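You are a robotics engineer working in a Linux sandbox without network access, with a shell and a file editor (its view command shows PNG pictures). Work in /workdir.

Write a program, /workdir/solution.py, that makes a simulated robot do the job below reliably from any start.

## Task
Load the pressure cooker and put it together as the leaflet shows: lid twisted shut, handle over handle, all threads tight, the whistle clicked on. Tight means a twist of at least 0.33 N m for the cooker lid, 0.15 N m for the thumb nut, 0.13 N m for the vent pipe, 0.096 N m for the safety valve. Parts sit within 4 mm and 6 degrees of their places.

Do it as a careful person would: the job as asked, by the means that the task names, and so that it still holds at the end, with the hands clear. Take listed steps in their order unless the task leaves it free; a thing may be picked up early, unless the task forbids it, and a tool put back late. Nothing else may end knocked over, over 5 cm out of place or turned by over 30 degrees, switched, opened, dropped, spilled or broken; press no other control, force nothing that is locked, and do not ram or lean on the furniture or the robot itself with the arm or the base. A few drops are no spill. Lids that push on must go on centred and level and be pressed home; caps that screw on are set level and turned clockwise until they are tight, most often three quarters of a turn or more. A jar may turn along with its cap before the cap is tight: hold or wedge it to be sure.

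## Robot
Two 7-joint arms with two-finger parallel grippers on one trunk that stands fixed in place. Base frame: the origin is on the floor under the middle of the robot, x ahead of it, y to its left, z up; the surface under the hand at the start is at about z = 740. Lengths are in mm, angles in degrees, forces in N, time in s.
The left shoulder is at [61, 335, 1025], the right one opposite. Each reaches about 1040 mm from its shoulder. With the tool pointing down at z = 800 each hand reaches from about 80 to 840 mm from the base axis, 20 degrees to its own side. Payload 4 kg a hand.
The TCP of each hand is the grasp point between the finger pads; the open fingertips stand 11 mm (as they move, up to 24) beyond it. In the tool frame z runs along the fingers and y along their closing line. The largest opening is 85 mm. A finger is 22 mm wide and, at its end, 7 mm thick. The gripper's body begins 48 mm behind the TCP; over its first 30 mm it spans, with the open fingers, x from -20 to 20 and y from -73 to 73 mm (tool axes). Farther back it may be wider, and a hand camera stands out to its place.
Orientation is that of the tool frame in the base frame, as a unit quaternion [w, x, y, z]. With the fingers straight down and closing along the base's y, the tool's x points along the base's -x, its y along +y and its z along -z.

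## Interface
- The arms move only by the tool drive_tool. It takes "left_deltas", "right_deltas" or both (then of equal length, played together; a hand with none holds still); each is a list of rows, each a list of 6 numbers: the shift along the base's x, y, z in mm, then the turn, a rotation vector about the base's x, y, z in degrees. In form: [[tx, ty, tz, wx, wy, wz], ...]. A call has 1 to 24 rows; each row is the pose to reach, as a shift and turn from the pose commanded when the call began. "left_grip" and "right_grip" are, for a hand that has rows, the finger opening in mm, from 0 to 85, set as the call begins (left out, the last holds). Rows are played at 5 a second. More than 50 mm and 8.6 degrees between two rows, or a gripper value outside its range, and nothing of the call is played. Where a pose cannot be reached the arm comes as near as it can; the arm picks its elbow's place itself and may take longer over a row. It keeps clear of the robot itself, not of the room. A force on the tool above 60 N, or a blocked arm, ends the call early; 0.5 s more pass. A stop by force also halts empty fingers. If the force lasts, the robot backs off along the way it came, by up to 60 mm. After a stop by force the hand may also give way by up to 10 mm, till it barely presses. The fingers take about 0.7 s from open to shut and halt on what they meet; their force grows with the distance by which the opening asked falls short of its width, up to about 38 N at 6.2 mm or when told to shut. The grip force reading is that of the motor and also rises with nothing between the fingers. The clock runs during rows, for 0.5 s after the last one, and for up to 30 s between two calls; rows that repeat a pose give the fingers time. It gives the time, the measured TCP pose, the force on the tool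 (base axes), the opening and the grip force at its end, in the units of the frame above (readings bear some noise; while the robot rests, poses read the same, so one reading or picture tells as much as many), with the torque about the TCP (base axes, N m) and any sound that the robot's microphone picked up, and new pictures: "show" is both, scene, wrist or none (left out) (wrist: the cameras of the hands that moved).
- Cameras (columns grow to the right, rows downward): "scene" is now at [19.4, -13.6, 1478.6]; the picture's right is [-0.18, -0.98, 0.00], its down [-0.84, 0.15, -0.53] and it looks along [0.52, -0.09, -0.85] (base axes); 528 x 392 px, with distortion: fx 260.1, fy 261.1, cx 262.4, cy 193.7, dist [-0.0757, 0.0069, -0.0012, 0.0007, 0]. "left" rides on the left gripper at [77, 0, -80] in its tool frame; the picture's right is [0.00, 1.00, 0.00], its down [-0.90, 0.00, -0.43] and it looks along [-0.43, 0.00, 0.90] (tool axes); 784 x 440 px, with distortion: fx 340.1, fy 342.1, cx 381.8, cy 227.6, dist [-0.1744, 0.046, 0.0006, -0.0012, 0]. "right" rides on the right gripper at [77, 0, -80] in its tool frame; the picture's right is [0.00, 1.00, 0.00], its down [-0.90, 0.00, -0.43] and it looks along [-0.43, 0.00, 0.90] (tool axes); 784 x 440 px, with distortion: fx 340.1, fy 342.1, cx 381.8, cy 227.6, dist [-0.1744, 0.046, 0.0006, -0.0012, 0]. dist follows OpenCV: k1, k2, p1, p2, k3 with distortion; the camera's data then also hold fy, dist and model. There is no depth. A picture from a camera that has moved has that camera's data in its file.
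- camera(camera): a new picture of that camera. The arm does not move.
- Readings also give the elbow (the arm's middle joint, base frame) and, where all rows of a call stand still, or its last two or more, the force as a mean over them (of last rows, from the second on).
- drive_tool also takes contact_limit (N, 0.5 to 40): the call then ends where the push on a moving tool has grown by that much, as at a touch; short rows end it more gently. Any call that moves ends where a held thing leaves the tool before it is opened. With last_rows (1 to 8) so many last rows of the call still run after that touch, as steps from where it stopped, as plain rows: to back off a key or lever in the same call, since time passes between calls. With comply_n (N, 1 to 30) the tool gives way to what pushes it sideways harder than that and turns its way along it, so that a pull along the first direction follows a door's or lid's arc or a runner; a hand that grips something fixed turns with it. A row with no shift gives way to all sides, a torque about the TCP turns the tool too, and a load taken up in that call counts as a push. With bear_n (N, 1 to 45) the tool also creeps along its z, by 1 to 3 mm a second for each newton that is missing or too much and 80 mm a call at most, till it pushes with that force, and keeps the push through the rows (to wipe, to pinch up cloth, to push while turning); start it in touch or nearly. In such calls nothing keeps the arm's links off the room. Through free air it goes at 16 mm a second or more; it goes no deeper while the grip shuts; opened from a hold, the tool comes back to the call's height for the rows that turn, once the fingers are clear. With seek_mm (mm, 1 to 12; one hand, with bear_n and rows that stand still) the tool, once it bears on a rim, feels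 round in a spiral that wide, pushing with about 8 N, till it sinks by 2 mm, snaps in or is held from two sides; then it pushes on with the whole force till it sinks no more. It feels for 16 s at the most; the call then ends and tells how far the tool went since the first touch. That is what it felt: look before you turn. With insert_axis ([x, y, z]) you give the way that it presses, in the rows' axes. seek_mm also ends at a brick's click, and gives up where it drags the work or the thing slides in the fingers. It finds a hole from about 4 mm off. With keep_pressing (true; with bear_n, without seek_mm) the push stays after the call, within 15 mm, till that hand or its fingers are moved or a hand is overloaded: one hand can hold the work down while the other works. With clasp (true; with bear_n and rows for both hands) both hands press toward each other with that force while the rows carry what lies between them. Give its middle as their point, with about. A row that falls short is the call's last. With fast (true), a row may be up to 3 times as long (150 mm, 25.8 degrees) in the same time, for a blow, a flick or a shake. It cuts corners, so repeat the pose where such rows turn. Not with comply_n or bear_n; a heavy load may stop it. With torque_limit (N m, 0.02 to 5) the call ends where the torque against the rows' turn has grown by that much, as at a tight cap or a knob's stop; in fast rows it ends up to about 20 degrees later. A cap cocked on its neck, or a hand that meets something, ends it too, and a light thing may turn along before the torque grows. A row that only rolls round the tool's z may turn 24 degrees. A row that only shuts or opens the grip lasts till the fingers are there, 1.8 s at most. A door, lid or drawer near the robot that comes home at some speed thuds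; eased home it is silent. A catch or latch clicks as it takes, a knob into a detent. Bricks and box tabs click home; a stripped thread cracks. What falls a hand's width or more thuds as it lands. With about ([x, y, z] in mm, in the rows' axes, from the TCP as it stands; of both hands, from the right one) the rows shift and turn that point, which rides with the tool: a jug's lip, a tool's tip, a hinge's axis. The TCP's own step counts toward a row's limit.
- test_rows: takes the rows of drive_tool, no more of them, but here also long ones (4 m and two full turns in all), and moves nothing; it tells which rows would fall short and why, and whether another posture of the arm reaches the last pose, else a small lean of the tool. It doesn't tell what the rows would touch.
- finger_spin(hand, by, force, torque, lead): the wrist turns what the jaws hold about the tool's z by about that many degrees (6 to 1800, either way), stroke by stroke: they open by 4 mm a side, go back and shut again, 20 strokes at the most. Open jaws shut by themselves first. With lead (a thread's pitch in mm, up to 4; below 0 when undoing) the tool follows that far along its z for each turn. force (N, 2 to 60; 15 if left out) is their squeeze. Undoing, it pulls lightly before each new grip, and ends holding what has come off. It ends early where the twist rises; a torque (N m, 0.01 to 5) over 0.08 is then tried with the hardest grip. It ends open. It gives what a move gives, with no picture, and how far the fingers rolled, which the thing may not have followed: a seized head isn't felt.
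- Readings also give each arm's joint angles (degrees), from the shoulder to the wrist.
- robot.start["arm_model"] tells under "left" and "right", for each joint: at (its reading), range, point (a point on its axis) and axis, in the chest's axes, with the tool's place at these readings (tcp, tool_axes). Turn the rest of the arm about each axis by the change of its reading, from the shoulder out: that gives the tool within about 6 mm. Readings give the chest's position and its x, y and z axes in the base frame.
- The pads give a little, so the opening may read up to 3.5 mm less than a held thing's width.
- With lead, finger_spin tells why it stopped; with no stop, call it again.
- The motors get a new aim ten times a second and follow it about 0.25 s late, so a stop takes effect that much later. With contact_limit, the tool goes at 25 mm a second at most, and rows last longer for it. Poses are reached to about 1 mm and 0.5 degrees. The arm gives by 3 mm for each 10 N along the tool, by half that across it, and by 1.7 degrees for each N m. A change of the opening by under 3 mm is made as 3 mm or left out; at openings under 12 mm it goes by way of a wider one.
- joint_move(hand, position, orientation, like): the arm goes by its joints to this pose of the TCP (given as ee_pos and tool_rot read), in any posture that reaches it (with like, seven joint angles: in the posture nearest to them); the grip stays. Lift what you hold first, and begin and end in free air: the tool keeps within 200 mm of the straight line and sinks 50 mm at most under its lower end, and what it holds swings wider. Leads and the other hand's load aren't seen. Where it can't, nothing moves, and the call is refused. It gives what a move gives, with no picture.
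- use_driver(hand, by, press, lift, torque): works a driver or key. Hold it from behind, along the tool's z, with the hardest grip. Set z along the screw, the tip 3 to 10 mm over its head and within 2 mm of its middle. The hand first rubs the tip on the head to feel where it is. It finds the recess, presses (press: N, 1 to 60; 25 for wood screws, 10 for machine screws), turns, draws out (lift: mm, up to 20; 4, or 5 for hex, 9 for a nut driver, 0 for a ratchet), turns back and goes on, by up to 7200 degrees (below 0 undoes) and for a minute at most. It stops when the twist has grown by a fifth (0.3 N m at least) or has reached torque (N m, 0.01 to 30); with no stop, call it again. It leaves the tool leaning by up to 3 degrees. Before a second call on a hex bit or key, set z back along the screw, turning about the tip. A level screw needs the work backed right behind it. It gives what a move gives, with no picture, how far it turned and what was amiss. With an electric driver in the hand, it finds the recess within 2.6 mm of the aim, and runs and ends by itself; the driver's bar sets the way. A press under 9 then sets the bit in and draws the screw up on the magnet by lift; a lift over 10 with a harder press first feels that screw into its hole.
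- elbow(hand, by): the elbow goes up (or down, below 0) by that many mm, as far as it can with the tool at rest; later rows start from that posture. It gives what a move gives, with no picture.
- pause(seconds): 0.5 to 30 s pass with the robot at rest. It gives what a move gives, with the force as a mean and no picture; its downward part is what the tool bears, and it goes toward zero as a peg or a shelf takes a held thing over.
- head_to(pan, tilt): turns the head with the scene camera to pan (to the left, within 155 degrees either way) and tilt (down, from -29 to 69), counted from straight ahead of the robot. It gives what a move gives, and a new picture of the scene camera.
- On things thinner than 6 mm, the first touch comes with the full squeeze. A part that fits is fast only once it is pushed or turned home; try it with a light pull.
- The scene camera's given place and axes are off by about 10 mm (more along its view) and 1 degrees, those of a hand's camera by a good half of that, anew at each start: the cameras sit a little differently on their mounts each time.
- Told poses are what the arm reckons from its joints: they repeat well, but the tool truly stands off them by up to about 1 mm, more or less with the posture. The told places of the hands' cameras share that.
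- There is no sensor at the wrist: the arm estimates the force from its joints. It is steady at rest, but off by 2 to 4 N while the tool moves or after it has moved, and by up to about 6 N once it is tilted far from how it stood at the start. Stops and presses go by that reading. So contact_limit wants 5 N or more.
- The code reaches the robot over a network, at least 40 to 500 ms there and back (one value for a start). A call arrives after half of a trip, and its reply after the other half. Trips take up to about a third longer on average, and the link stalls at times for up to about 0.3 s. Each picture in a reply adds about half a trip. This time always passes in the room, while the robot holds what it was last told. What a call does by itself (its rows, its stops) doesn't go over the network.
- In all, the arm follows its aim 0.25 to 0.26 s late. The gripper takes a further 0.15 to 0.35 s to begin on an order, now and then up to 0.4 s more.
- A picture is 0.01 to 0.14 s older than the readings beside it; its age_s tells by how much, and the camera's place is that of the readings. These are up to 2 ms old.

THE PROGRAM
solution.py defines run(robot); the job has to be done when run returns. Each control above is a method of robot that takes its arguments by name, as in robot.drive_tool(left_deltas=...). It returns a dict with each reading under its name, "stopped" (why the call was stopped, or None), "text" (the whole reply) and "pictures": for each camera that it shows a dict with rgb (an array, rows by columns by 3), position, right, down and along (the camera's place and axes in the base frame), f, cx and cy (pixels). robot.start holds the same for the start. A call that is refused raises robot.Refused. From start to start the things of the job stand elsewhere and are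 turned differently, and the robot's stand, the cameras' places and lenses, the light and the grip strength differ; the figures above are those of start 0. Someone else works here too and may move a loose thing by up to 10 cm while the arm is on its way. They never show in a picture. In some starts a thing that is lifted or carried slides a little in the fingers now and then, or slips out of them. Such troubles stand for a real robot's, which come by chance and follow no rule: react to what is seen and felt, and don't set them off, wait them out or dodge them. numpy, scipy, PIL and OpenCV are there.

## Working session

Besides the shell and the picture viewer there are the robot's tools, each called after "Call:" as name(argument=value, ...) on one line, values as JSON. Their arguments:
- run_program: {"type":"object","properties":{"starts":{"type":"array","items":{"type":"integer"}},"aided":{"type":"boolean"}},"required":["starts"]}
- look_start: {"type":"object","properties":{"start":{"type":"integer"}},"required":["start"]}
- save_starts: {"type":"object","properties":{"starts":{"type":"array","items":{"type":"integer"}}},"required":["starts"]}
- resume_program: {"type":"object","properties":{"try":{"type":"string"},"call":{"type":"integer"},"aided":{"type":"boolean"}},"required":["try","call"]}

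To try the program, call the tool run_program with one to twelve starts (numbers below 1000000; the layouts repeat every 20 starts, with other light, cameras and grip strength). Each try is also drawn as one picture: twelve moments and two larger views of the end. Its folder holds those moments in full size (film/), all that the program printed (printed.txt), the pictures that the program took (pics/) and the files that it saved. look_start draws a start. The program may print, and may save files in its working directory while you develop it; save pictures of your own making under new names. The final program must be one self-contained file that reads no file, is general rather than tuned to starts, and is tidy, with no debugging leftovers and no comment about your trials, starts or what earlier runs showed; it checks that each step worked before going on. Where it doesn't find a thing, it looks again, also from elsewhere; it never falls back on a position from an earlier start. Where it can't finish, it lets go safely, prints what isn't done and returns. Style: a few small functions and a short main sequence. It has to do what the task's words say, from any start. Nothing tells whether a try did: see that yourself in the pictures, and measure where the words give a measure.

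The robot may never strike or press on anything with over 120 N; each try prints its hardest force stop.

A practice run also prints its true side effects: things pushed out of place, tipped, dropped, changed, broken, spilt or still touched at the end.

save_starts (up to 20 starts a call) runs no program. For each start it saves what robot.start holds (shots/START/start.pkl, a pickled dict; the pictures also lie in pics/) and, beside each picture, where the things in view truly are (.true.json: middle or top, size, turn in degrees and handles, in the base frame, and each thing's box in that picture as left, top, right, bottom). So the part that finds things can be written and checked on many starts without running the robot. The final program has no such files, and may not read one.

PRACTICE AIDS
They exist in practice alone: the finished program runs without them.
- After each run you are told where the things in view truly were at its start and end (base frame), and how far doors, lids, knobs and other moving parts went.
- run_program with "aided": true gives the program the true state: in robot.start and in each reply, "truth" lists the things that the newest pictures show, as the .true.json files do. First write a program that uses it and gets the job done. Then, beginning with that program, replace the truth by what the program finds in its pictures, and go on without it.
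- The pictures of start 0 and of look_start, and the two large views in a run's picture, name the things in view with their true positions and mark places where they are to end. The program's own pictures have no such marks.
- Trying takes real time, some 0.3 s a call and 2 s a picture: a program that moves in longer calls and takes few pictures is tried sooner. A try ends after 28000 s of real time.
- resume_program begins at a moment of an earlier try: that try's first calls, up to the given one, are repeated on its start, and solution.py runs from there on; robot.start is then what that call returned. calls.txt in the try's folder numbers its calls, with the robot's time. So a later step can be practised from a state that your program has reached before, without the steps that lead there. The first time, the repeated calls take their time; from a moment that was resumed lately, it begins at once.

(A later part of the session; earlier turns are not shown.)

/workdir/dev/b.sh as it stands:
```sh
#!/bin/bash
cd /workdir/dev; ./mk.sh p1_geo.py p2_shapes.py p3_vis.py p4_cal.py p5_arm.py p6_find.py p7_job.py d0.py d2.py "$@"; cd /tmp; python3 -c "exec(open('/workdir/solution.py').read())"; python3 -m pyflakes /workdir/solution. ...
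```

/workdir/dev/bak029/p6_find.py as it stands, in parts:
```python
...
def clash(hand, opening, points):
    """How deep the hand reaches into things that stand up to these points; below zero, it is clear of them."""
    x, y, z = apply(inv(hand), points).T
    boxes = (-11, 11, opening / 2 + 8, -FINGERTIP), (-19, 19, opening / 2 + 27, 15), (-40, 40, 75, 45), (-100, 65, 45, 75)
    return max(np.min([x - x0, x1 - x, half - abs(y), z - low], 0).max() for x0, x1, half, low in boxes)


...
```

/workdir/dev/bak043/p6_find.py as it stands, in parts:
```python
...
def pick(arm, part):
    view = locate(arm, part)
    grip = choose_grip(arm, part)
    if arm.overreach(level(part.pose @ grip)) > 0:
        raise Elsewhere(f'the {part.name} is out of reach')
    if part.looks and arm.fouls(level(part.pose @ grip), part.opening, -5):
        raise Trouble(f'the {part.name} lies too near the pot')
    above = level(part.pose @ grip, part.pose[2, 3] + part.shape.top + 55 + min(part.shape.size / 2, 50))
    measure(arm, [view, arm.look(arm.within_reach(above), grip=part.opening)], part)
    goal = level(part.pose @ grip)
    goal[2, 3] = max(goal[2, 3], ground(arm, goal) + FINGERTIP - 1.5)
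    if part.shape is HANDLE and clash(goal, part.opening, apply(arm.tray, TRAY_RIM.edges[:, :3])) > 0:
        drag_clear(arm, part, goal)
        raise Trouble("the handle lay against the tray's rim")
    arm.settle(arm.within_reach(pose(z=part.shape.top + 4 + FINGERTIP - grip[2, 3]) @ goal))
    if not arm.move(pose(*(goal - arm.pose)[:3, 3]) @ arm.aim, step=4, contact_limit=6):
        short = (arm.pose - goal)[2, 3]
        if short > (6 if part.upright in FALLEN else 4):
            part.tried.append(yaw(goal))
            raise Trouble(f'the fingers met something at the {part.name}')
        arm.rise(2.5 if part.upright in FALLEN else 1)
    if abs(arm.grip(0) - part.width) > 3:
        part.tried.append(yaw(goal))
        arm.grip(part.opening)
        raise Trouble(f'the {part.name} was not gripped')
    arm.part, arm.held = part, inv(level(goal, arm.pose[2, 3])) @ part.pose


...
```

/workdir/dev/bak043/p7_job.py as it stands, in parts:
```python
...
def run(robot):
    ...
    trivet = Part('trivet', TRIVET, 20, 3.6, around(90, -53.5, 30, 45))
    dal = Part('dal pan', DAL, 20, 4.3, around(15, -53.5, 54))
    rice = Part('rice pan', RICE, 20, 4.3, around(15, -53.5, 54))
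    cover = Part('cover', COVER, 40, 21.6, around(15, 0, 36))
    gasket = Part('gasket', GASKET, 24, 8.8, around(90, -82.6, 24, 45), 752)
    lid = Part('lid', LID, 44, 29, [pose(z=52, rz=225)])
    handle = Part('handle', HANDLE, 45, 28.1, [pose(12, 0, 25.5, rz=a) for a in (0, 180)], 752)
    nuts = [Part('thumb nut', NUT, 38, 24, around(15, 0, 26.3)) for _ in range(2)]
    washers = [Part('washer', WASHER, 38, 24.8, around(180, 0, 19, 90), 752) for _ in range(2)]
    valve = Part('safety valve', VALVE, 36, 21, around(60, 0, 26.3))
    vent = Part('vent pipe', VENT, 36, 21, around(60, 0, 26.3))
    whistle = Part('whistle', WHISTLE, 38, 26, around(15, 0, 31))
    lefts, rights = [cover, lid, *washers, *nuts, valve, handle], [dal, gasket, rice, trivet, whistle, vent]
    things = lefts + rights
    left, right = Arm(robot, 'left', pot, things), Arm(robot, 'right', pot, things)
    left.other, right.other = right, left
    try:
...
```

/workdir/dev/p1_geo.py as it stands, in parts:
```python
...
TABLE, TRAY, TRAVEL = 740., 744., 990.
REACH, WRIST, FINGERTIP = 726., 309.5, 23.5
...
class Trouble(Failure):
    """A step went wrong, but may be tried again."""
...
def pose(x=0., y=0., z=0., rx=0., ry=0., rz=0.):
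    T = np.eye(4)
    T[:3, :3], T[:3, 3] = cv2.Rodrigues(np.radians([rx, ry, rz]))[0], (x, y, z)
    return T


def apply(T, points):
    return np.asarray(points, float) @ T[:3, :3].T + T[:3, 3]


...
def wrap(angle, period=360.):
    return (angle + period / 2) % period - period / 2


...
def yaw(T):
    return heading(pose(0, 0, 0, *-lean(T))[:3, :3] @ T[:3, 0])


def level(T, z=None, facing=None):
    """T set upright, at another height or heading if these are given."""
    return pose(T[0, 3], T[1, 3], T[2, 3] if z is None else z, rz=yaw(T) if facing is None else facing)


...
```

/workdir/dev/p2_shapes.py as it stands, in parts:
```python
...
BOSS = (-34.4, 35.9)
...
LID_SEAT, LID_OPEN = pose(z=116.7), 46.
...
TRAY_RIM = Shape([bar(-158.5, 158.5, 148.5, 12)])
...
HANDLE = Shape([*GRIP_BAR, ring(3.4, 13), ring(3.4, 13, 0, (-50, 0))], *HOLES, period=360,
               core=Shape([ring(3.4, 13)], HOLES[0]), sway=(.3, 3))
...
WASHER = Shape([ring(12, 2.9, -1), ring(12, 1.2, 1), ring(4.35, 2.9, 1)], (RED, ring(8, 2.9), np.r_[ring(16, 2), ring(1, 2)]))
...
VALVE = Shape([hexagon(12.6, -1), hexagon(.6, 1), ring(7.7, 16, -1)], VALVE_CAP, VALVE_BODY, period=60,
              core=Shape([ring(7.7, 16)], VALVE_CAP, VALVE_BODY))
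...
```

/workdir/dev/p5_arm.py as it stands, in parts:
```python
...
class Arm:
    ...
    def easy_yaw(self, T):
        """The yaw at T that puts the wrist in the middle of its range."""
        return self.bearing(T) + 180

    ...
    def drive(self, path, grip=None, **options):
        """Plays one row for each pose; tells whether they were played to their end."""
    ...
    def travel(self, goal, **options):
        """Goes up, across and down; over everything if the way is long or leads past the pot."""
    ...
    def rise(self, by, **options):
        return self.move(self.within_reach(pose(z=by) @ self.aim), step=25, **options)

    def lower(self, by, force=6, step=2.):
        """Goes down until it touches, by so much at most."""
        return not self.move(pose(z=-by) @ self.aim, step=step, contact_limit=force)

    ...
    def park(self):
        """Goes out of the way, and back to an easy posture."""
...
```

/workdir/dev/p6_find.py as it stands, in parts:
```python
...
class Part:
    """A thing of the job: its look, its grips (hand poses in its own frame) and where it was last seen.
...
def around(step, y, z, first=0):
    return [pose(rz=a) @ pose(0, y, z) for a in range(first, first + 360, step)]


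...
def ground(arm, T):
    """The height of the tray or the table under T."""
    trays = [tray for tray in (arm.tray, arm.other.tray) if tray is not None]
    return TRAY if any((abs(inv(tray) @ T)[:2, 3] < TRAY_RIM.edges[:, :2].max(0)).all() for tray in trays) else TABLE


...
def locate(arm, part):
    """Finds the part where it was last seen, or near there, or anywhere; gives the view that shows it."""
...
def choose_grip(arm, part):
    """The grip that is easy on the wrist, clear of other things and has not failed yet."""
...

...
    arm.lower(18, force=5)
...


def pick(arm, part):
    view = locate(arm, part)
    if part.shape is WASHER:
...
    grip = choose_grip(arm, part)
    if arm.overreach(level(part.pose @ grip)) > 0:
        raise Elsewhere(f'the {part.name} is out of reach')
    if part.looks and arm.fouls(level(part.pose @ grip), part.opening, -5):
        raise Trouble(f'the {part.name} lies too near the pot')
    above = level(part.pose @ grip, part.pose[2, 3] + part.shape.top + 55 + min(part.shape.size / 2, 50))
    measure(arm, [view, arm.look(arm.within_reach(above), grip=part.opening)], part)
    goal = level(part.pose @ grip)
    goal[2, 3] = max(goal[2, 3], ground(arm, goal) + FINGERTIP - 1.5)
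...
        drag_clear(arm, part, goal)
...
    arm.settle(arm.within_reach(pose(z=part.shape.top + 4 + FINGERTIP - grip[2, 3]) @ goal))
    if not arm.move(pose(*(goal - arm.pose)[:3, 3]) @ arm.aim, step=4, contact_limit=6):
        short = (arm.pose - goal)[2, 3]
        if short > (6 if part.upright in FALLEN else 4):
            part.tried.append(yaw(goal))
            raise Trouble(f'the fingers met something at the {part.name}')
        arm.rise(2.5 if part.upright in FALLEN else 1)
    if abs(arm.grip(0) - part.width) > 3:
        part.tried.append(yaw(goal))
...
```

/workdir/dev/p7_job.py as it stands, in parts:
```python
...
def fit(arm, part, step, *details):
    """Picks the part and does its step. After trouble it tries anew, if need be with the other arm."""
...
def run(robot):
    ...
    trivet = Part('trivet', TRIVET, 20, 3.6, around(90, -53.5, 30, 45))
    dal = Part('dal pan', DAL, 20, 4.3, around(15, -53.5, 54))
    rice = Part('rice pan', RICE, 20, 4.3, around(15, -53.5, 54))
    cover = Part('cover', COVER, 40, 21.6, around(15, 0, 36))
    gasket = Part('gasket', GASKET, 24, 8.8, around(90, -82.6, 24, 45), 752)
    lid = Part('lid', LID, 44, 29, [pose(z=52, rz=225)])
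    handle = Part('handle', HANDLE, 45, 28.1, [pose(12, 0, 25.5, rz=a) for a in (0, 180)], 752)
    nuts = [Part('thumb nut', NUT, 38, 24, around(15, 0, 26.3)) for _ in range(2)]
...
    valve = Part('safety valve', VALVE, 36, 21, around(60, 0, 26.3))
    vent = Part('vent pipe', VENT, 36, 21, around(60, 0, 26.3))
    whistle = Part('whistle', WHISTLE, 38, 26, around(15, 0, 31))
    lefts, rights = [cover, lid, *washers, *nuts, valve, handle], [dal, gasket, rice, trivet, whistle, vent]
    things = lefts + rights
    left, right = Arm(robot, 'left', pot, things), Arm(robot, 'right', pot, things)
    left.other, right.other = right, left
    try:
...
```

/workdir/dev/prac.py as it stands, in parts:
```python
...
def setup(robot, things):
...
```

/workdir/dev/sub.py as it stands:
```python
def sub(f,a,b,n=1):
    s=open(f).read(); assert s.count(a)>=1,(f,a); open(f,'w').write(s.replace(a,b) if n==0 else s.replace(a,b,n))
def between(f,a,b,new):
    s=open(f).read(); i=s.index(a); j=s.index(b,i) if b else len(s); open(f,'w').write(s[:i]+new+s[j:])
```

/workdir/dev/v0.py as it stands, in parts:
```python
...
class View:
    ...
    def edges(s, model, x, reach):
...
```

Call:
run_program(starts=[162,164,182,185,193,198,199,160,173], aided=true)

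```text
start 162: the program ran to its end; ended at 193 s after 101 calls; force stops 0; side effects: none; picture: runs/046_start162/film.png
truly, at the start (base frame, mm): pressure cooker middle [484.0, 18.0, 805.0], turned -75.0 degrees; ring trivet middle [348.0, -214.0, 752.0], turned -94.0 degrees; dal pan middle [506.0, -252.0, 765.0], turned -94.0 degrees; rice pan middle [343.0, -372.0, 765.0], turned -94.0 degrees; pan cover middle [367.0, 251.0, 757.0], turned -85.0 degrees; gasket middle [506.0, -252.0, 755.0], turned -94.0 degrees; lid handle middle [603.0, 207.0, 758.0], turned 88.0 degrees; fibre washer middle [317.0, 450.0, 753.0], turned -85.0 degrees; fibre washer middle [321.0, 398.0, 753.0], turned -85.0 degrees; cooker lid middle [509.0, 378.0, 770.0], turned -175.0 degrees; thumb nut middle [370.0, 452.0, 750.0], turned -85.0 degrees; thumb nut middle [374.0, 400.0, 750.0], turned -85.0 degrees; vent pipe middle [546.0, -413.0, 760.0], turned -94.0 degrees; safety valve middle [312.0, 356.0, 752.0], turned 21.0 degrees; whistle weight middle [471.0, -408.0, 761.0], turned -94.0 degrees; cooker pans tray middle [438.0, -300.0, 746.0], turned -94.0 degrees
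truly, at the end (base frame, mm): pressure cooker middle [484.0, 18.0, 805.0], turned -75.0 degrees; ring trivet middle [433.0, 3.0, 752.0], turned -92.0 degrees; dal pan middle [434.0, 3.0, 777.0], turned -66.0 degrees; rice pan middle [434.0, 4.0, 815.0], turned -55.0 degrees; pan cover middle [367.0, 251.0, 757.0], turned -85.0 degrees; gasket middle [506.0, -252.0, 755.0], turned -94.0 degrees; lid handle middle [603.0, 207.0, 758.0], turned 88.0 degrees; fibre washer middle [317.0, 450.0, 753.0], turned -85.0 degrees; fibre washer middle [321.0, 398.0, 753.0], turned -85.0 degrees; cooker lid middle [509.0, 378.0, 770.0], turned -175.0 degrees; thumb nut middle [370.0, 452.0, 750.0], turned -85.0 degrees; thumb nut middle [374.0, 400.0, 750.0], turned -85.0 degrees; vent pipe middle [546.0, -413.0, 760.0], turned -94.0 degrees; safety valve middle [312.0, 356.0, 752.0], turned 21.0 degrees; whistle weight middle [471.0, -408.0, 761.0], turned -94.0 degrees; cooker lid tray middle [452.0, 341.0, 746.0], turned -85.0 degrees

start 164: the program ran to its end; ended at 149 s after 101 calls; force stops 0; side effects: none; picture: runs/046_start164/film.png
truly, at the start (base frame, mm): pressure cooker middle [499.0, 81.0, 805.0], turned -102.0 degrees; ring trivet middle [386.0, -177.0, 752.0], turned -91.0 degrees; dal pan middle [546.0, -207.0, 765.0], turned -91.0 degrees; rice pan middle [390.0, -335.0, 765.0], turned -91.0 degrees; pan cover middle [393.0, 291.0, 757.0], turned -90.0 degrees; gasket middle [546.0, -207.0, 755.0], turned -91.0 degrees; lid handle middle [546.0, 253.0, 758.0], turned -90.0 degrees; fibre washer middle [361.0, 494.0, 753.0], turned -90.0 degrees; fibre washer middle [361.0, 442.0, 753.0], turned -90.0 degrees; cooker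 lid middle [546.0, 405.0, 770.0], turned -180.0 degrees; thumb nut middle [414.0, 491.0, 750.0], turned -90.0 degrees; thumb nut middle [414.0, 439.0, 750.0], turned -90.0 degrees; vent pipe middle [595.0, -365.0, 760.0], turned -91.0 degrees; safety valve middle [341.0, 380.0, 752.0], turned 144.0 degrees; whistle weight middle [520.0, -364.0, 761.0], turned -91.0 degrees; cooker pans tray middle [481.0, -259.0, 746.0], turned -91.0 degrees
truly, at the end (base frame, mm): pressure cooker middle [499.0, 82.0, 805.0], turned -102.0 degrees; ring trivet middle [447.0, 92.0, 752.0], turned 4.0 degrees; dal pan middle [448.0, 92.0, 777.0], turned -58.0 degrees; rice pan middle [448.0, 92.0, 815.0], turned -59.0 degrees; pan cover middle [393.0, 291.0, 757.0], turned -90.0 degrees; gasket middle [546.0, -207.0, 755.0], turned -91.0 degrees; lid handle middle [546.0, 253.0, 758.0], turned -90.0 degrees; fibre washer middle [361.0, 494.0, 753.0], turned -90.0 degrees; fibre washer middle [361.0, 442.0, 753.0], turned -90.0 degrees; cooker lid middle [546.0, 405.0, 770.0], turned -180.0 degrees; thumb nut middle [414.0, 491.0, 750.0], turned -90.0 degrees; thumb nut middle [414.0, 439.0, 750.0], turned -90.0 degrees; vent pipe middle [595.0, -365.0, 760.0], turned -91.0 degrees; safety valve middle [341.0, 380.0, 752.0], turned 144.0 degrees; whistle weight middle [520.0, -364.0, 761.0], turned -91.0 degrees; cooker lid tray middle [486.0, 373.0, 746.0], turned -90.0 degrees

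start 182: the program ran to its end; ended at 170 s after 101 calls; force stops 0; side effects: none; picture: runs/046_start182/film.png
truly, at the start (base frame, mm): pressure cooker middle [484.0, 18.0, 805.0], turned -75.0 degrees; ring trivet middle [348.0, -214.0, 752.0], turned -94.0 degrees; dal pan middle [506.0, -252.0, 765.0], turned -94.0 degrees; rice pan middle [343.0, -372.0, 765.0], turned -94.0 degrees; pan cover middle [367.0, 251.0, 757.0], turned -85.0 degrees; gasket middle [506.0, -252.0, 755.0], turned -94.0 degrees; lid handle middle [603.0, 207.0, 758.0], turned 88.0 degrees; fibre washer middle [317.0, 450.0, 753.0], turned -85.0 degrees; fibre washer middle [321.0, 398.0, 753.0], turned -85.0 degrees; cooker lid middle [509.0, 378.0, 770.0], turned -175.0 degrees; thumb nut middle [370.0, 452.0, 750.0], turned -85.0 degrees; thumb nut middle [374.0, 400.0, 750.0], turned -85.0 degrees; vent pipe middle [546.0, -413.0, 760.0], turned -94.0 degrees; safety valve middle [312.0, 356.0, 752.0], turned 21.0 degrees; whistle weight middle [471.0, -408.0, 761.0], turned -94.0 degrees; cooker lid tray middle [452.0, 341.0, 746.0], turned -85.0 degrees
truly, at the end (base frame, mm): pressure cooker middle [484.0, 18.0, 805.0], turned -76.0 degrees; ring trivet middle [433.0, 3.0, 752.0], turned -90.0 degrees; dal pan middle [433.0, 4.0, 777.0], turned -68.0 degrees; rice pan middle [433.0, 4.0, 815.0], turned -51.0 degrees; pan cover middle [367.0, 251.0, 757.0], turned -85.0 degrees; gasket middle [506.0, -252.0, 755.0], turned -94.0 degrees; lid handle middle [603.0, 207.0, 758.0], turned 88.0 degrees; fibre washer middle [317.0, 450.0, 753.0], turned -85.0 degrees; fibre washer middle [321.0, 398.0, 753.0], turned -85.0 degrees; cooker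 lid middle [509.0, 378.0, 770.0], turned -175.0 degrees; thumb nut middle [370.0, 452.0, 750.0], turned -85.0 degrees; thumb nut middle [374.0, 400.0, 750.0], turned -85.0 degrees; vent pipe middle [546.0, -413.0, 760.0], turned -94.0 degrees; safety valve middle [312.0, 356.0, 752.0], turned 21.0 degrees; whistle weight middle [471.0, -407.0, 761.0], turned -94.0 degrees; cooker lid tray middle [452.0, 341.0, 746.0], turned -85.0 degrees

start 185: the program ran to its end; ended at 180 s after 100 calls; force stops 0; side effects: none; picture: runs/046_start185/film.png
truly, at the start (base frame, mm): pressure cooker middle [484.0, 4.0, 805.0], turned -90.0 degrees; ring trivet middle [337.0, -226.0, 752.0], turned -91.0 degrees; dal pan middle [497.0, -255.0, 765.0], turned -91.0 degrees; rice pan middle [341.0, -384.0, 765.0], turned -91.0 degrees; pan cover middle [350.0, 220.0, 757.0], turned -93.0 degrees; gasket middle [497.0, -255.0, 755.0], turned -91.0 degrees; lid handle middle [501.0, 175.0, 758.0], turned -93.0 degrees; fibre washer middle [328.0, 425.0, 753.0], turned -93.0 degrees; fibre washer middle [325.0, 373.0, 753.0], turned -93.0 degrees; cooker lid middle [508.0, 327.0, 770.0], turned 177.0 degrees; thumb nut middle [381.0, 419.0, 750.0], turned -93.0 degrees; thumb nut middle [378.0, 367.0, 750.0], turned -93.0 degrees; vent pipe middle [545.0, -414.0, 760.0], turned -91.0 degrees; safety valve middle [302.0, 328.0, 752.0], turned 176.0 degrees; whistle weight middle [470.0, -413.0, 761.0], turned -91.0 degrees; cooker lid tray middle [447.0, 298.0, 746.0], turned -93.0 degrees
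truly, at the end (base frame, mm): pressure cooker middle [484.0, 3.0, 805.0], turned -90.0 degrees; ring trivet middle [431.0, 3.0, 752.0], turned -3.0 degrees; dal pan middle [432.0, 2.0, 777.0], turned -63.0 degrees; rice pan middle [432.0, 2.0, 815.0], turned -48.0 degrees; pan cover middle [350.0, 220.0, 757.0], turned -93.0 degrees; gasket middle [497.0, -255.0, 755.0], turned -91.0 degrees; lid handle middle [501.0, 175.0, 758.0], turned -93.0 degrees; fibre washer middle [328.0, 425.0, 753.0], turned -93.0 degrees; fibre washer middle [325.0, 373.0, 753.0], turned -93.0 degrees; cooker lid middle [508.0, 327.0, 770.0], turned 177.0 degrees; thumb nut middle [381.0, 419.0, 750.0], turned -93.0 degrees; thumb nut middle [378.0, 367.0, 750.0], turned -93.0 degrees; vent pipe middle [545.0, -414.0, 760.0], turned -91.0 degrees; safety valve middle [302.0, 328.0, 752.0], turned 176.0 degrees; whistle weight middle [470.0, -413.0, 761.0], turned -91.0 degrees; cooker lid tray middle [447.0, 298.0, 746.0], turned -93.0 degrees

start 193: the program ran to its end; ended at 164 s after 99 calls; force stops 0; side effects: none; picture: runs/046_start193/film.png
truly, at the start (base frame, mm): pressure cooker middle [523.0, 11.0, 805.0], turned -100.0 degrees; ring trivet middle [437.0, -203.0, 752.0], turned -86.0 degrees; dal pan middle [598.0, -220.0, 765.0], turned -86.0 degrees; rice pan middle [453.0, -361.0, 765.0], turned -86.0 degrees; pan cover middle [440.0, 298.0, 757.0], turned -88.0 degrees; gasket middle [598.0, -220.0, 755.0], turned -86.0 degrees; lid handle middle [594.0, 265.0, 758.0], turned -88.0 degrees; fibre washer middle [402.0, 500.0, 753.0], turned -88.0 degrees; fibre washer middle [404.0, 448.0, 753.0], turned -88.0 degrees; cooker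 lid middle [590.0, 417.0, 770.0], turned -178.0 degrees; thumb nut middle [455.0, 499.0, 750.0], turned -88.0 degrees; thumb nut middle [457.0, 447.0, 750.0], turned -88.0 degrees; vent pipe middle [660.0, -374.0, 760.0], turned -86.0 degrees; safety valve middle [431.0, 387.0, 752.0], turned -71.0 degrees; whistle weight middle [585.0, -379.0, 761.0], turned -86.0 degrees; cooker pans tray middle [538.0, -277.0, 746.0], turned -86.0 degrees
truly, at the end (base frame, mm): pressure cooker middle [523.0, 11.0, 805.0], turned -100.0 degrees; ring trivet middle [471.0, 19.0, 752.0], turned -2.0 degrees; dal pan middle [471.0, 18.0, 777.0], turned -60.0 degrees; rice pan middle [471.0, 19.0, 815.0], turned -45.0 degrees; pan cover middle [440.0, 298.0, 757.0], turned -88.0 degrees; gasket middle [598.0, -220.0, 755.0], turned -86.0 degrees; lid handle middle [594.0, 265.0, 758.0], turned -88.0 degrees; fibre washer middle [402.0, 500.0, 753.0], turned -88.0 degrees; fibre washer middle [404.0, 448.0, 753.0], turned -88.0 degrees; cooker lid middle [590.0, 417.0, 770.0], turned -178.0 degrees; thumb nut middle [455.0, 499.0, 750.0], turned -88.0 degrees; thumb nut middle [457.0, 447.0, 750.0], turned -88.0 degrees; vent pipe middle [660.0, -374.0, 760.0], turned -86.0 degrees; safety valve middle [431.0, 387.0, 752.0], turned -71.0 degrees; whistle weight middle [585.0, -379.0, 761.0], turned -86.0 degrees; cooker lid tray middle [530.0, 383.0, 746.0], turned -88.0 degrees

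start 198: the program ran to its end; ended at 165 s after 100 calls; force stops 0; side effects: none; picture: runs/046_start198/film.png
truly, at the start (base frame, mm): pressure cooker middle [524.0, -8.0, 805.0], turned -77.0 degrees; ring trivet middle [431.0, -227.0, 752.0], turned -91.0 degrees; dal pan middle [591.0, -257.0, 765.0], turned -91.0 degrees; rice pan middle [435.0, -385.0, 765.0], turned -91.0 degrees; pan cover middle [471.0, 238.0, 757.0], turned -82.0 degrees; gasket middle [591.0, -257.0, 755.0], turned -91.0 degrees; lid handle middle [653.0, 176.0, 746.0], turned -83.0 degrees; fibre washer middle [411.0, 434.0, 753.0], turned -82.0 degrees; fibre washer middle [418.0, 383.0, 753.0], turned -82.0 degrees; cooker lid middle [607.0, 372.0, 770.0], turned -172.0 degrees; thumb nut middle [464.0, 439.0, 750.0], turned -82.0 degrees; thumb nut middle [471.0, 387.0, 750.0], turned -82.0 degrees; vent pipe middle [639.0, -416.0, 760.0], turned -91.0 degrees; safety valve middle [377.0, 310.0, 748.0], turned 70.0 degrees; whistle weight middle [564.0, -415.0, 761.0], turned -91.0 degrees; cooker pans tray middle [526.0, -309.0, 746.0], turned -91.0 degrees
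truly, at the end (base frame, mm): pressure cooker middle [524.0, -8.0, 805.0], turned -77.0 degrees; ring trivet middle [471.0, -21.0, 752.0], turned 82.0 degrees; dal pan middle [471.0, -20.0, 777.0], turned -70.0 degrees; rice pan middle [472.0, -20.0, 815.0], turned -54.0 degrees; pan cover middle [471.0, 238.0, 757.0], turned -82.0 degrees; gasket middle [591.0, -257.0, 755.0], turned -91.0 degrees; lid handle middle [653.0, 176.0, 746.0], turned -83.0 degrees; fibre washer middle [411.0, 434.0, 753.0], turned -82.0 degrees; fibre washer middle [418.0, 383.0, 753.0], turned -82.0 degrees; cooker lid middle [607.0, 372.0, 770.0], turned -172.0 degrees; thumb nut middle [464.0, 439.0, 750.0], turned -82.0 degrees; thumb nut middle [471.0, 387.0, 750.0], turned -82.0 degrees; vent pipe middle [639.0, -416.0, 760.0], turned -91.0 degrees; safety valve middle [377.0, 310.0, 748.0], turned 70.0 degrees; whistle weight middle [564.0, -415.0, 761.0], turned -91.0 degrees; cooker lid tray middle [552.0, 332.0, 746.0], turned -82.0 degrees

start 199: the program ran to its end; ended at 184 s after 99 calls; force stops 0; side effects: none; picture: runs/046_start199/film.png
truly, at the start (base frame, mm): pressure cooker middle [485.0, -16.0, 805.0], turned -76.0 degrees; ring trivet middle [350.0, -264.0, 752.0], turned -82.0 degrees; dal pan middle [513.0, -268.0, 765.0], turned -82.0 degrees; rice pan middle [379.0, -420.0, 765.0], turned -82.0 degrees; pan cover middle [332.0, 239.0, 757.0], turned -90.0 degrees; gasket middle [513.0, -268.0, 755.0], turned -82.0 degrees; lid handle middle [545.0, 188.0, 758.0], turned 102.0 degrees; fibre washer middle [300.0, 442.0, 753.0], turned -90.0 degrees; fibre washer middle [300.0, 390.0, 753.0], turned -90.0 degrees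; cooker lid middle [485.0, 353.0, 770.0], turned 180.0 degrees; thumb nut middle [353.0, 439.0, 750.0], turned -90.0 degrees; thumb nut middle [353.0, 387.0, 750.0], turned -90.0 degrees; vent pipe middle [586.0, -417.0, 760.0], turned -82.0 degrees; safety valve middle [316.0, 326.0, 752.0], turned -90.0 degrees; whistle weight middle [512.0, -428.0, 761.0], turned -82.0 degrees; cooker pans tray middle [457.0, -330.0, 746.0], turned -82.0 degrees
truly, at the end (base frame, mm): pressure cooker middle [484.0, -16.0, 805.0], turned -76.0 degrees; ring trivet middle [433.0, -30.0, 752.0], turned -5.0 degrees; dal pan middle [434.0, -31.0, 777.0], turned -57.0 degrees; rice pan middle [434.0, -30.0, 815.0], turned -44.0 degrees; pan cover middle [332.0, 239.0, 757.0], turned -90.0 degrees; gasket middle [513.0, -268.0, 755.0], turned -82.0 degrees; lid handle middle [545.0, 188.0, 758.0], turned 102.0 degrees; fibre washer middle [300.0, 442.0, 753.0], turned -90.0 degrees; fibre washer middle [300.0, 390.0, 753.0], turned -90.0 degrees; cooker lid middle [485.0, 353.0, 770.0], turned 180.0 degrees; thumb nut middle [353.0, 439.0, 750.0], turned -90.0 degrees; thumb nut middle [353.0, 387.0, 750.0], turned -90.0 degrees; vent pipe middle [586.0, -417.0, 760.0], turned -82.0 degrees; safety valve middle [316.0, 326.0, 752.0], turned -90.0 degrees; whistle weight middle [512.0, -428.0, 761.0], turned -82.0 degrees; cooker lid tray middle [425.0, 321.0, 746.0], turned -90.0 degrees

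start 160: the program ran to its end; ended at 181 s after 99 calls; force stops 0; side effects: none; picture: runs/046_start160/film.png
truly, at the start (base frame, mm): pressure cooker middle [465.0, -88.0, 805.0], turned -88.0 degrees; ring trivet middle [353.0, -303.0, 752.0], turned -91.0 degrees; dal pan middle [512.0, -334.0, 765.0], turned -91.0 degrees; rice pan middle [355.0, -461.0, 765.0], turned -91.0 degrees; pan cover middle [354.0, 150.0, 757.0], turned -86.0 degrees; gasket middle [512.0, -334.0, 755.0], turned -91.0 degrees; lid handle middle [618.0, 110.0, 757.0], turned 104.0 degrees; fibre washer middle [309.0, 351.0, 753.0], turned -86.0 degrees; fibre washer middle [312.0, 299.0, 753.0], turned -86.0 degrees; cooker lid middle [499.0, 274.0, 770.0], turned -176.0 degrees; thumb nut middle [362.0, 351.0, 750.0], turned -86.0 degrees; thumb nut middle [365.0, 299.0, 750.0], turned -86.0 degrees; vent pipe middle [559.0, -494.0, 760.0], turned -91.0 degrees; safety valve middle [331.0, 246.0, 752.0], turned -86.0 degrees; whistle weight middle [484.0, -492.0, 761.0], turned -91.0 degrees; cooker pans tray middle [447.0, -386.0, 746.0], turned -91.0 degrees
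truly, at the end (base frame, mm): pressure cooker middle [465.0, -88.0, 805.0], turned -88.0 degrees; ring trivet middle [412.0, -91.0, 752.0], turned -9.0 degrees; dal pan middle [413.0, -91.0, 777.0], turned -55.0 degrees; rice pan middle [413.0, -91.0, 815.0], turned -41.0 degrees; pan cover middle [354.0, 150.0, 757.0], turned -86.0 degrees; gasket middle [512.0, -334.0, 755.0], turned -91.0 degrees; lid handle middle [618.0, 110.0, 757.0], turned 104.0 degrees; fibre washer middle [309.0, 351.0, 753.0], turned -86.0 degrees; fibre washer middle [312.0, 299.0, 753.0], turned -86.0 degrees; cooker lid middle [499.0, 274.0, 770.0], turned -176.0 degrees; thumb nut middle [362.0, 351.0, 750.0], turned -86.0 degrees; thumb nut middle [365.0, 299.0, 750.0], turned -86.0 degrees; vent pipe middle [559.0, -494.0, 760.0], turned -91.0 degrees; safety valve middle [331.0, 246.0, 752.0], turned -86.0 degrees; whistle weight middle [484.0, -492.0, 761.0], turned -91.0 degrees; cooker lid tray middle [441.0, 238.0, 746.0], turned -86.0 degrees

start 173: the program ran to its end; ended at 153 s after 100 calls; force stops 0; side effects: none; picture: runs/046_start173/film.png
truly, at the start (base frame, mm): pressure cooker middle [523.0, 11.0, 805.0], turned -100.0 degrees; ring trivet middle [437.0, -203.0, 752.0], turned -86.0 degrees; dal pan middle [598.0, -220.0, 765.0], turned -86.0 degrees; rice pan middle [453.0, -361.0, 765.0], turned -86.0 degrees; pan cover middle [440.0, 298.0, 757.0], turned -88.0 degrees; gasket middle [598.0, -220.0, 755.0], turned -86.0 degrees; lid handle middle [594.0, 265.0, 758.0], turned -88.0 degrees; fibre washer middle [402.0, 500.0, 753.0], turned -88.0 degrees; fibre washer middle [404.0, 448.0, 753.0], turned -88.0 degrees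; cooker lid middle [590.0, 417.0, 770.0], turned -178.0 degrees; thumb nut middle [455.0, 499.0, 750.0], turned -88.0 degrees; thumb nut middle [457.0, 447.0, 750.0], turned -88.0 degrees; vent pipe middle [660.0, -374.0, 760.0], turned -86.0 degrees; safety valve middle [431.0, 387.0, 752.0], turned -71.0 degrees; whistle weight middle [585.0, -379.0, 761.0], turned -86.0 degrees; cooker pans tray middle [538.0, -277.0, 746.0], turned -86.0 degrees
truly, at the end (base frame, mm): pressure cooker middle [523.0, 11.0, 805.0], turned -100.0 degrees; ring trivet middle [470.0, 19.0, 752.0], turned -4.0 degrees; dal pan middle [469.0, 20.0, 777.0], turned -60.0 degrees; rice pan middle [469.0, 20.0, 815.0], turned -46.0 degrees; pan cover middle [440.0, 298.0, 757.0], turned -88.0 degrees; gasket middle [598.0, -220.0, 755.0], turned -86.0 degrees; lid handle middle [594.0, 265.0, 758.0], turned -88.0 degrees; fibre washer middle [402.0, 500.0, 753.0], turned -88.0 degrees; fibre washer middle [404.0, 448.0, 753.0], turned -88.0 degrees; cooker lid middle [590.0, 417.0, 770.0], turned -178.0 degrees; thumb nut middle [455.0, 499.0, 750.0], turned -88.0 degrees; thumb nut middle [457.0, 447.0, 750.0], turned -88.0 degrees; vent pipe middle [660.0, -374.0, 760.0], turned -86.0 degrees; safety valve middle [431.0, 387.0, 752.0], turned -71.0 degrees; whistle weight middle [585.0, -379.0, 761.0], turned -86.0 degrees; cooker lid tray middle [530.0, 383.0, 746.0], turned -88.0 degrees
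```

```bash
cd /workdir/dev; python3 t2.py 046 2>/dev/null | head -9 | sed 's/\[nan.*//' > /tmp/a; for d in ../runs/046_start*; do echo "$(grep inject $d/dev.txt) $(sed -n '/== dal/,/== rice/p' $d/dev.txt | grep -E 'lower' | cut -c13-80)"; done > /tmp/b; paste /tmp/a /tmp/b
```

```text
046 160 [-0.1  1.5  0.   0. ] [-0.1  2.5  0.   0. ] [-0.6  1.8  0.   0. ] 	inject -2.5 False [412.2 -91.5 766.8] y35.3 t13.6 [0.1 0.2 0.4]
046 162 [0.6 1.  0.  0. ] [-0.5  2.   0.   0. ] [-1.1  1.2  0.   0. ] 	inject -2.5 False [433.2 3.3 766.8] y27.4 t13.7 [0.3 0.  1.6]
046 164 [-0.4  0.7  0.   0. ] [-0.1  1.7  0.   0. ] [-0.1  1.7  0.   0. ] 	inject -2.5 True [447.5 92.5 768.2] y32.5 t13.7 [ 0.7 -1.3 -2.3]
046 173 [1.1 0.8 0.  0. ] [ 1.2 -0.6  0.   0. ] [ 1.2 -0.6  0.   0. ] 	inject -2.5 False [469.9 20.1 766.4] y25.5 t13.7 [-1.2  0.   2.6]
046 182 [0. 1. 0. 0.] [-0.3  0.7  0.   0. ] [0.  1.4 0.  0. ] 	inject -2.5 False [432.9 3.7 766.1] y28.8 t13.7 [ 2.8  1.9 -3.2]
046 185 [-0.7  0.6  0.   0. ] [-0.4  1.8  0.   0. ] [-0.4  1.8  0.   0. ] 	inject 2 True [434.6 0.6 767.4] y28.2 t13.5 [-0.5  1.   3.4]
046 193 [0.  1.1 0.  0. ] [1.  2.2 0.  0. ] [0.3 1.4 0.  0. ] 	inject 2 True [472.3 18.8 769.2] y25.8 t13.9 [-1.8  2.  -1.1]
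046 198 [ 1.  -0.1  0.   0. ] [0.5 0.6 0.  0. ] [-0.1  0.1  0.   0. ] 	inject -2.5 False [471.5 -20.7 766.8] y22.7 t13.4 [0.2 0.8 1.1]
046 199 [0.  0.8 0.  0. ] [-0.2  2.8  0.   0. ] [-0.8  2.   0.   0. ] 	inject 2 True [433.8 -31.0 768.9] y24.6 t13.8 [ 0.   0.8 -1.1]
```

```bash
cd /workdir/dev && cat ../runs/04[1-3]_start*/dev.txt | awk '/^== /{p=$2} /picked/{if(p=="washer")print $4}' | sort | uniq -c | tr '\n' ';'; cat > z7.py <<'E'
from sub import *
between('p6_find.py','def drag_clear(','def pick(','''def drag_clear(arm, part, middle):
    """Draws a flat part sideways off the tray's rim, under the shut fingertips."""
    inward = np.sign((inv(part.pose) @ arm.tray)[1, 3]) * part.pose[:2, 1]
    way, easy = inward if ground(arm, part.pose) == TRAY else -inward, arm.easy_yaw(middle)
    height = part.pose[2, 3] + part.shape.top + FINGERTIP + 10
    arm.travel(level(middle, height, easy - wrap(easy - yaw(part.pose), 180)), grip=0)
    arm.lower(18, force=5)
    arm.drive([pose(*d * way) @ arm.aim for d in np.r_[0, 0, 0, 0, 4:25:4]], bear_n=8)


''')
sub('p6_find.py','''    view = locate(arm, part)
    grip = choose_grip(arm, part)
''','''    view = locate(arm, part)
    if part.shape is WASHER:
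        part.pose = level(part.pose, facing=wrap(yaw(arm.tray), 90))
    grip = choose_grip(arm, part)
''')
sub('p6_find.py','''    if part.shape is HANDLE and clash(goal, part.opening, apply(arm.tray, TRAY_RIM.edges[:, :3])) > 0:
        drag_clear(arm, part, goal)
        raise Trouble("the handle lay against the tray's rim")
''','''    flat = part.shape is HANDLE or (part.shape is WASHER and part.pose[2, 3] < TRAY + 2)
    if flat and clash(goal, part.opening, apply(arm.tray, TRAY_RIM.edges[:, :3])) > 0:
        drag_clear(arm, part, goal)
        raise Trouble(f"the {part.name} lay against the tray's rim")
''')
sub('p7_job.py',"WASHER, 38, 24.8,","WASHER, 38, 23.8,")
E
PYTHONPATH=. python3 z7.py; sed -n 40,80p p1_geo.py; grep -n '' ../runs/043_start142/calls.txt | sed -n '345,353p' | cut -c1-120
cat > body_w.py <<'E'
def run(robot):
    things = []
    robot, pot, left, right = setup(robot, things)
    washers = [Part('washer', WASHER, 38, 23.8, around(180, 0, 19, 90), 752) for _ in range(2)]
    valve = Part('safety valve', VALVE, 36, 21, around(60, 0, 26.3))
    washers[0].pose, washers[1].pose, valve.pose = pose(305, 462, 752), pose(321, 398, 752), pose(312, 356, 744)
    things += [*washers, valve]
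    try:
        left.rise(40); left.park(); locate(left, pot)
        fit(left, washers[0], drop_washer, LID_SEAT @ pose(0, 0, 39))
        fit(left, washers[1], drop_washer, LID_SEAT @ pose(*BOSS, 28.5))
    except Failure as e:
        print(e)
E
python3 mkprac.py body_w.py 043_start142:347 && ./b.sh prac.py
```

```text
      1 12.7;      1 23.6;      4 24.5;     10 24.7;     42 24.8;     10 24.9;      4 25.0;      1 27.2;
def apply(T, points):
    return np.asarray(points, float) @ T[:3, :3].T + T[:3, 3]


def rotvec(R):
    return Rotation.from_matrix(R).as_rotvec(degrees=True)


def heading(v):
    return np.degrees(np.arctan2(v[1], v[0]))


def wrap(angle, period=360.):
    return (angle + period / 2) % period - period / 2


def lean(T):
    """The turn about a level axis that takes the vertical to T's z."""
    axis = np.cross([0, 0, 1], T[:3, 2])
    return axis / (norm(axis) + 1e-12) * np.degrees(np.arccos(np.clip(T[2, 2], -1, 1)))


def yaw(T):
    return heading(pose(0, 0, 0, *-lean(T))[:3, :3] @ T[:3, 0])


def level(T, z=None, facing=None):
    """T set upright, at another height or heading if these are given."""
    return pose(T[0, 3], T[1, 3], T[2, 3] if z is None else z, rz=yaw(T) if facing is None else facing)


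def apart(A, B):
    return norm(A[:2, 3] - B[:2, 3])

345:345 958.3 s drive_tool
346:346 959.7 s drive_tool
347:347 961.1 s drive_tool
348:348 962.1 s drive_tool
349:349 964.1 s drive_tool
350:350 971.5 s joint_move
351:351 972.3 s drive_tool
352:352 974.9 s drive_tool
353:353 975.0 s camera
043_start142 347 961.1
```

```bash
cd /workdir; ls; ls dev; cat dev/b.sh; cat dev/mk.sh; cat dev/prac.py; wc -l dev/p*_*.py solution.py
```

```text
dev
pics
runs
shots
solution.py
start0
arm0.py
b.sh
ba.py
ba2.py
bak026
bak029
bak034
bak041
bak042
bak043
base.py
body_w.py
c1.py
c2.py
d0.py
d1.py
d2.py
dbg.py
dev.txt
dig.sh
dims.py
e1.py
e2.py
e3.py
e4.py
e5.py
e6.py
e7.py
h.py
lay.py
lay2.py
lg.sh
m1.py
m2.py
m3.py
m4.py
m5.py
m6.py
m_left0.pkl
m_left12.pkl
m_left18.pkl
m_left19.pkl
m_left6.pkl
m_left7.pkl
m_right0.pkl
m_right12.pkl
m_right18.pkl
m_right19.pkl
m_right6.pkl
m_right7.pkl
mk.sh
mkprac.py
mont.py
mount_left0.pkl
mount_left18.pkl
mount_left19.pkl
mount_left6.pkl
mount_left7.pkl
mount_right0.pkl
mount_right19.pkl
mount_right6.pkl
p1_geo.py
p2_old.py
p2_shapes.py
p3_old.py
p3_vis.py
p4_cal.py
p5_arm.py
p6_find.py
p7_job.py
prac.py
prac_load.py
sub.py
sum.sh
t1.py
t2.py
t3.py
t4.py
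t5.py
t6.py
u1.py
u2.py
u3.py
u4.py
u5.py
u6.py
u7.py
u8.py
v0.py
white.pkl
x1.py
x2.py
x3.py
y1.py
y2.py
y3.py
y4.py
y5.py
y6.py
y7.py
y8.py
y9.py
z1.py
z2.py
z3.py
z4.py
z5.py
z6.py
z7.py
#!/bin/bash
cd /workdir/dev; ./mk.sh p1_geo.py p2_shapes.py p3_vis.py p4_cal.py p5_arm.py p6_find.py p7_job.py d0.py d2.py "$@"; cd /tmp; python3 -c "exec(open('/workdir/solution.py').read())"; python3 -m pyflakes /workdir/solution.py 2>/dev/null | grep -v redefinition | head
#!/bin/bash
cat "$@" > /workdir/solution.py

PRAC={961.1: ({'left': [[0.9999624740840778, -0.008640145205638463, -0.0006311216012215445, 2.901146323924532], [0.00863945130527331, 0.9999620807536066, -0.0010940457309394041, -7.78327124676461], [0.0006405503835429705, 0.0010885521315298291, 0.9999992023744134, -0.9927059407724204], [0.0, 0.0, 0.0, 1.0]], 'right': [[0.999780865692619, 0.02091690337737392, 0.0008388969060760803, 2.2963022922743046], [-0.020912994225340733, 0.9997715049232829, -0.0044254509335238945, -3.911645394428498], [-0.0009312719518409797, 0.004406937319246306, 0.9999898557665552, -4.114218489666404], [0.0, 0.0, 0.0, 1.0]]}, {'pressure cooker': {'name': 'pressure cooker', 'centre': [488.0, 14.0, 805.0], 'yaw': -82.0, 'tilt': 0, 'foot_top_z': [740.0, 870.0], 'size': [175.0, 282.0, 130.0]}, '0ring trivet': {'name': 'ring trivet', 'centre': [348.0, -214.0, 752.0], 'yaw': -94.0, 'tilt': 0, 'foot_top_z': [744.0, 761.0], 'size': [111.0, 111.0, 17.0]}, 'cooker lid': {'name': 'cooker lid', 'centre': [453.0, 10.0, 883.0], 'yaw': -81.0, 'tilt': 0, 'foot_top_z': [857.0, 910.0], 'size': [184.0, 220.0, 53.0]}, '0cooker lid': {'name': 'cooker lid', 'centre': [509.0, 378.0, 770.0], 'yaw': -175.0, 'tilt': 0, 'foot_top_z': [744.0, 797.0], 'size': [184.0, 220.0, 53.0]}, 'cooker pans tray': {'name': 'cooker pans tray',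 'centre': [438.0, -300.0, 746.0], 'yaw': -94.0, 'tilt': 0, 'foot_top_z': [740.0, 752.0], 'size': [300.0, 320.0, 12.0]}, 'cooker leaflet': {'name': 'cooker leaflet', 'centre': [813.0, -14.0, 873.0], 'yaw': -89.0, 'tilt': 0, 'foot_top_z': [740.0, 1005.0], 'size': [420.0, 193.0, 265.0]}, 'cooker lid tray': {'name': 'cooker lid tray', 'centre': [446.0, 338.0, 746.0], 'yaw': -89.0, 'tilt': 0, 'foot_top_z': [740.0, 752.0], 'size': [300.0, 320.0, 12.0]}})}
def setup(robot, things):
    MOUNTS, TR = PRAC[min(PRAC, key=lambda c: abs(c - robot.start['clock']))]
    G['r'] = robot = Spy(robot)
    pot = Part('pot', HANDLED_POT, 30, 12, [], TABLE); pot.pose = level(tpose(TR['cooker lid']), TABLE)
    left, right = Arm(robot, 'left', pot, things), Arm(robot, 'right', pot, things)
    left.other, right.other = right, left
    for arm, tray, free in ((left, 'cooker lid tray', '0cooker lid'), (right, 'cooker pans tray', '0ring trivet')):
        arm.mount = np.array(MOUNTS[arm.name]); arm.tray = level(tpose(TR[tray]), TABLE)
        arm.free = level(tpose(TR[free]), TRAY, 110 * arm.side)
    return robot, pot, left, right
def run(robot):
    things = []
    robot, pot, left, right = setup(robot, things)
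    washers = [Part('washer', WASHER, 38, 23.8, around(180, 0, 19, 90), 752) for _ in range(2)]
    valve = Part('safety valve', VALVE, 36, 21, around(60, 0, 26.3))
    washers[0].pose, washers[1].pose, valve.pose = pose(305, 462, 752), pose(321, 398, 752), pose(312, 356, 744)
    things += [*washers, valve]
    try:
        left.rise(40); left.park(); locate(left, pot)
        fit(left, washers[0], drop_washer, LID_SEAT @ pose(0, 0, 39))
        fit(left, washers[1], drop_washer, LID_SEAT @ pose(*BOSS, 28.5))
    except Failure as e:
        print(e)
    74 dev/p1_geo.py
    76 dev/p2_old.py
   127 dev/p2_shapes.py
   163 dev/p3_old.py
   196 dev/p3_vis.py
    35 dev/p4_cal.py
   153 dev/p5_arm.py
   220 dev/p6_find.py
   392 dev/p7_job.py
    22 dev/prac_load.py
  1314 solution.py
  2772 total
```

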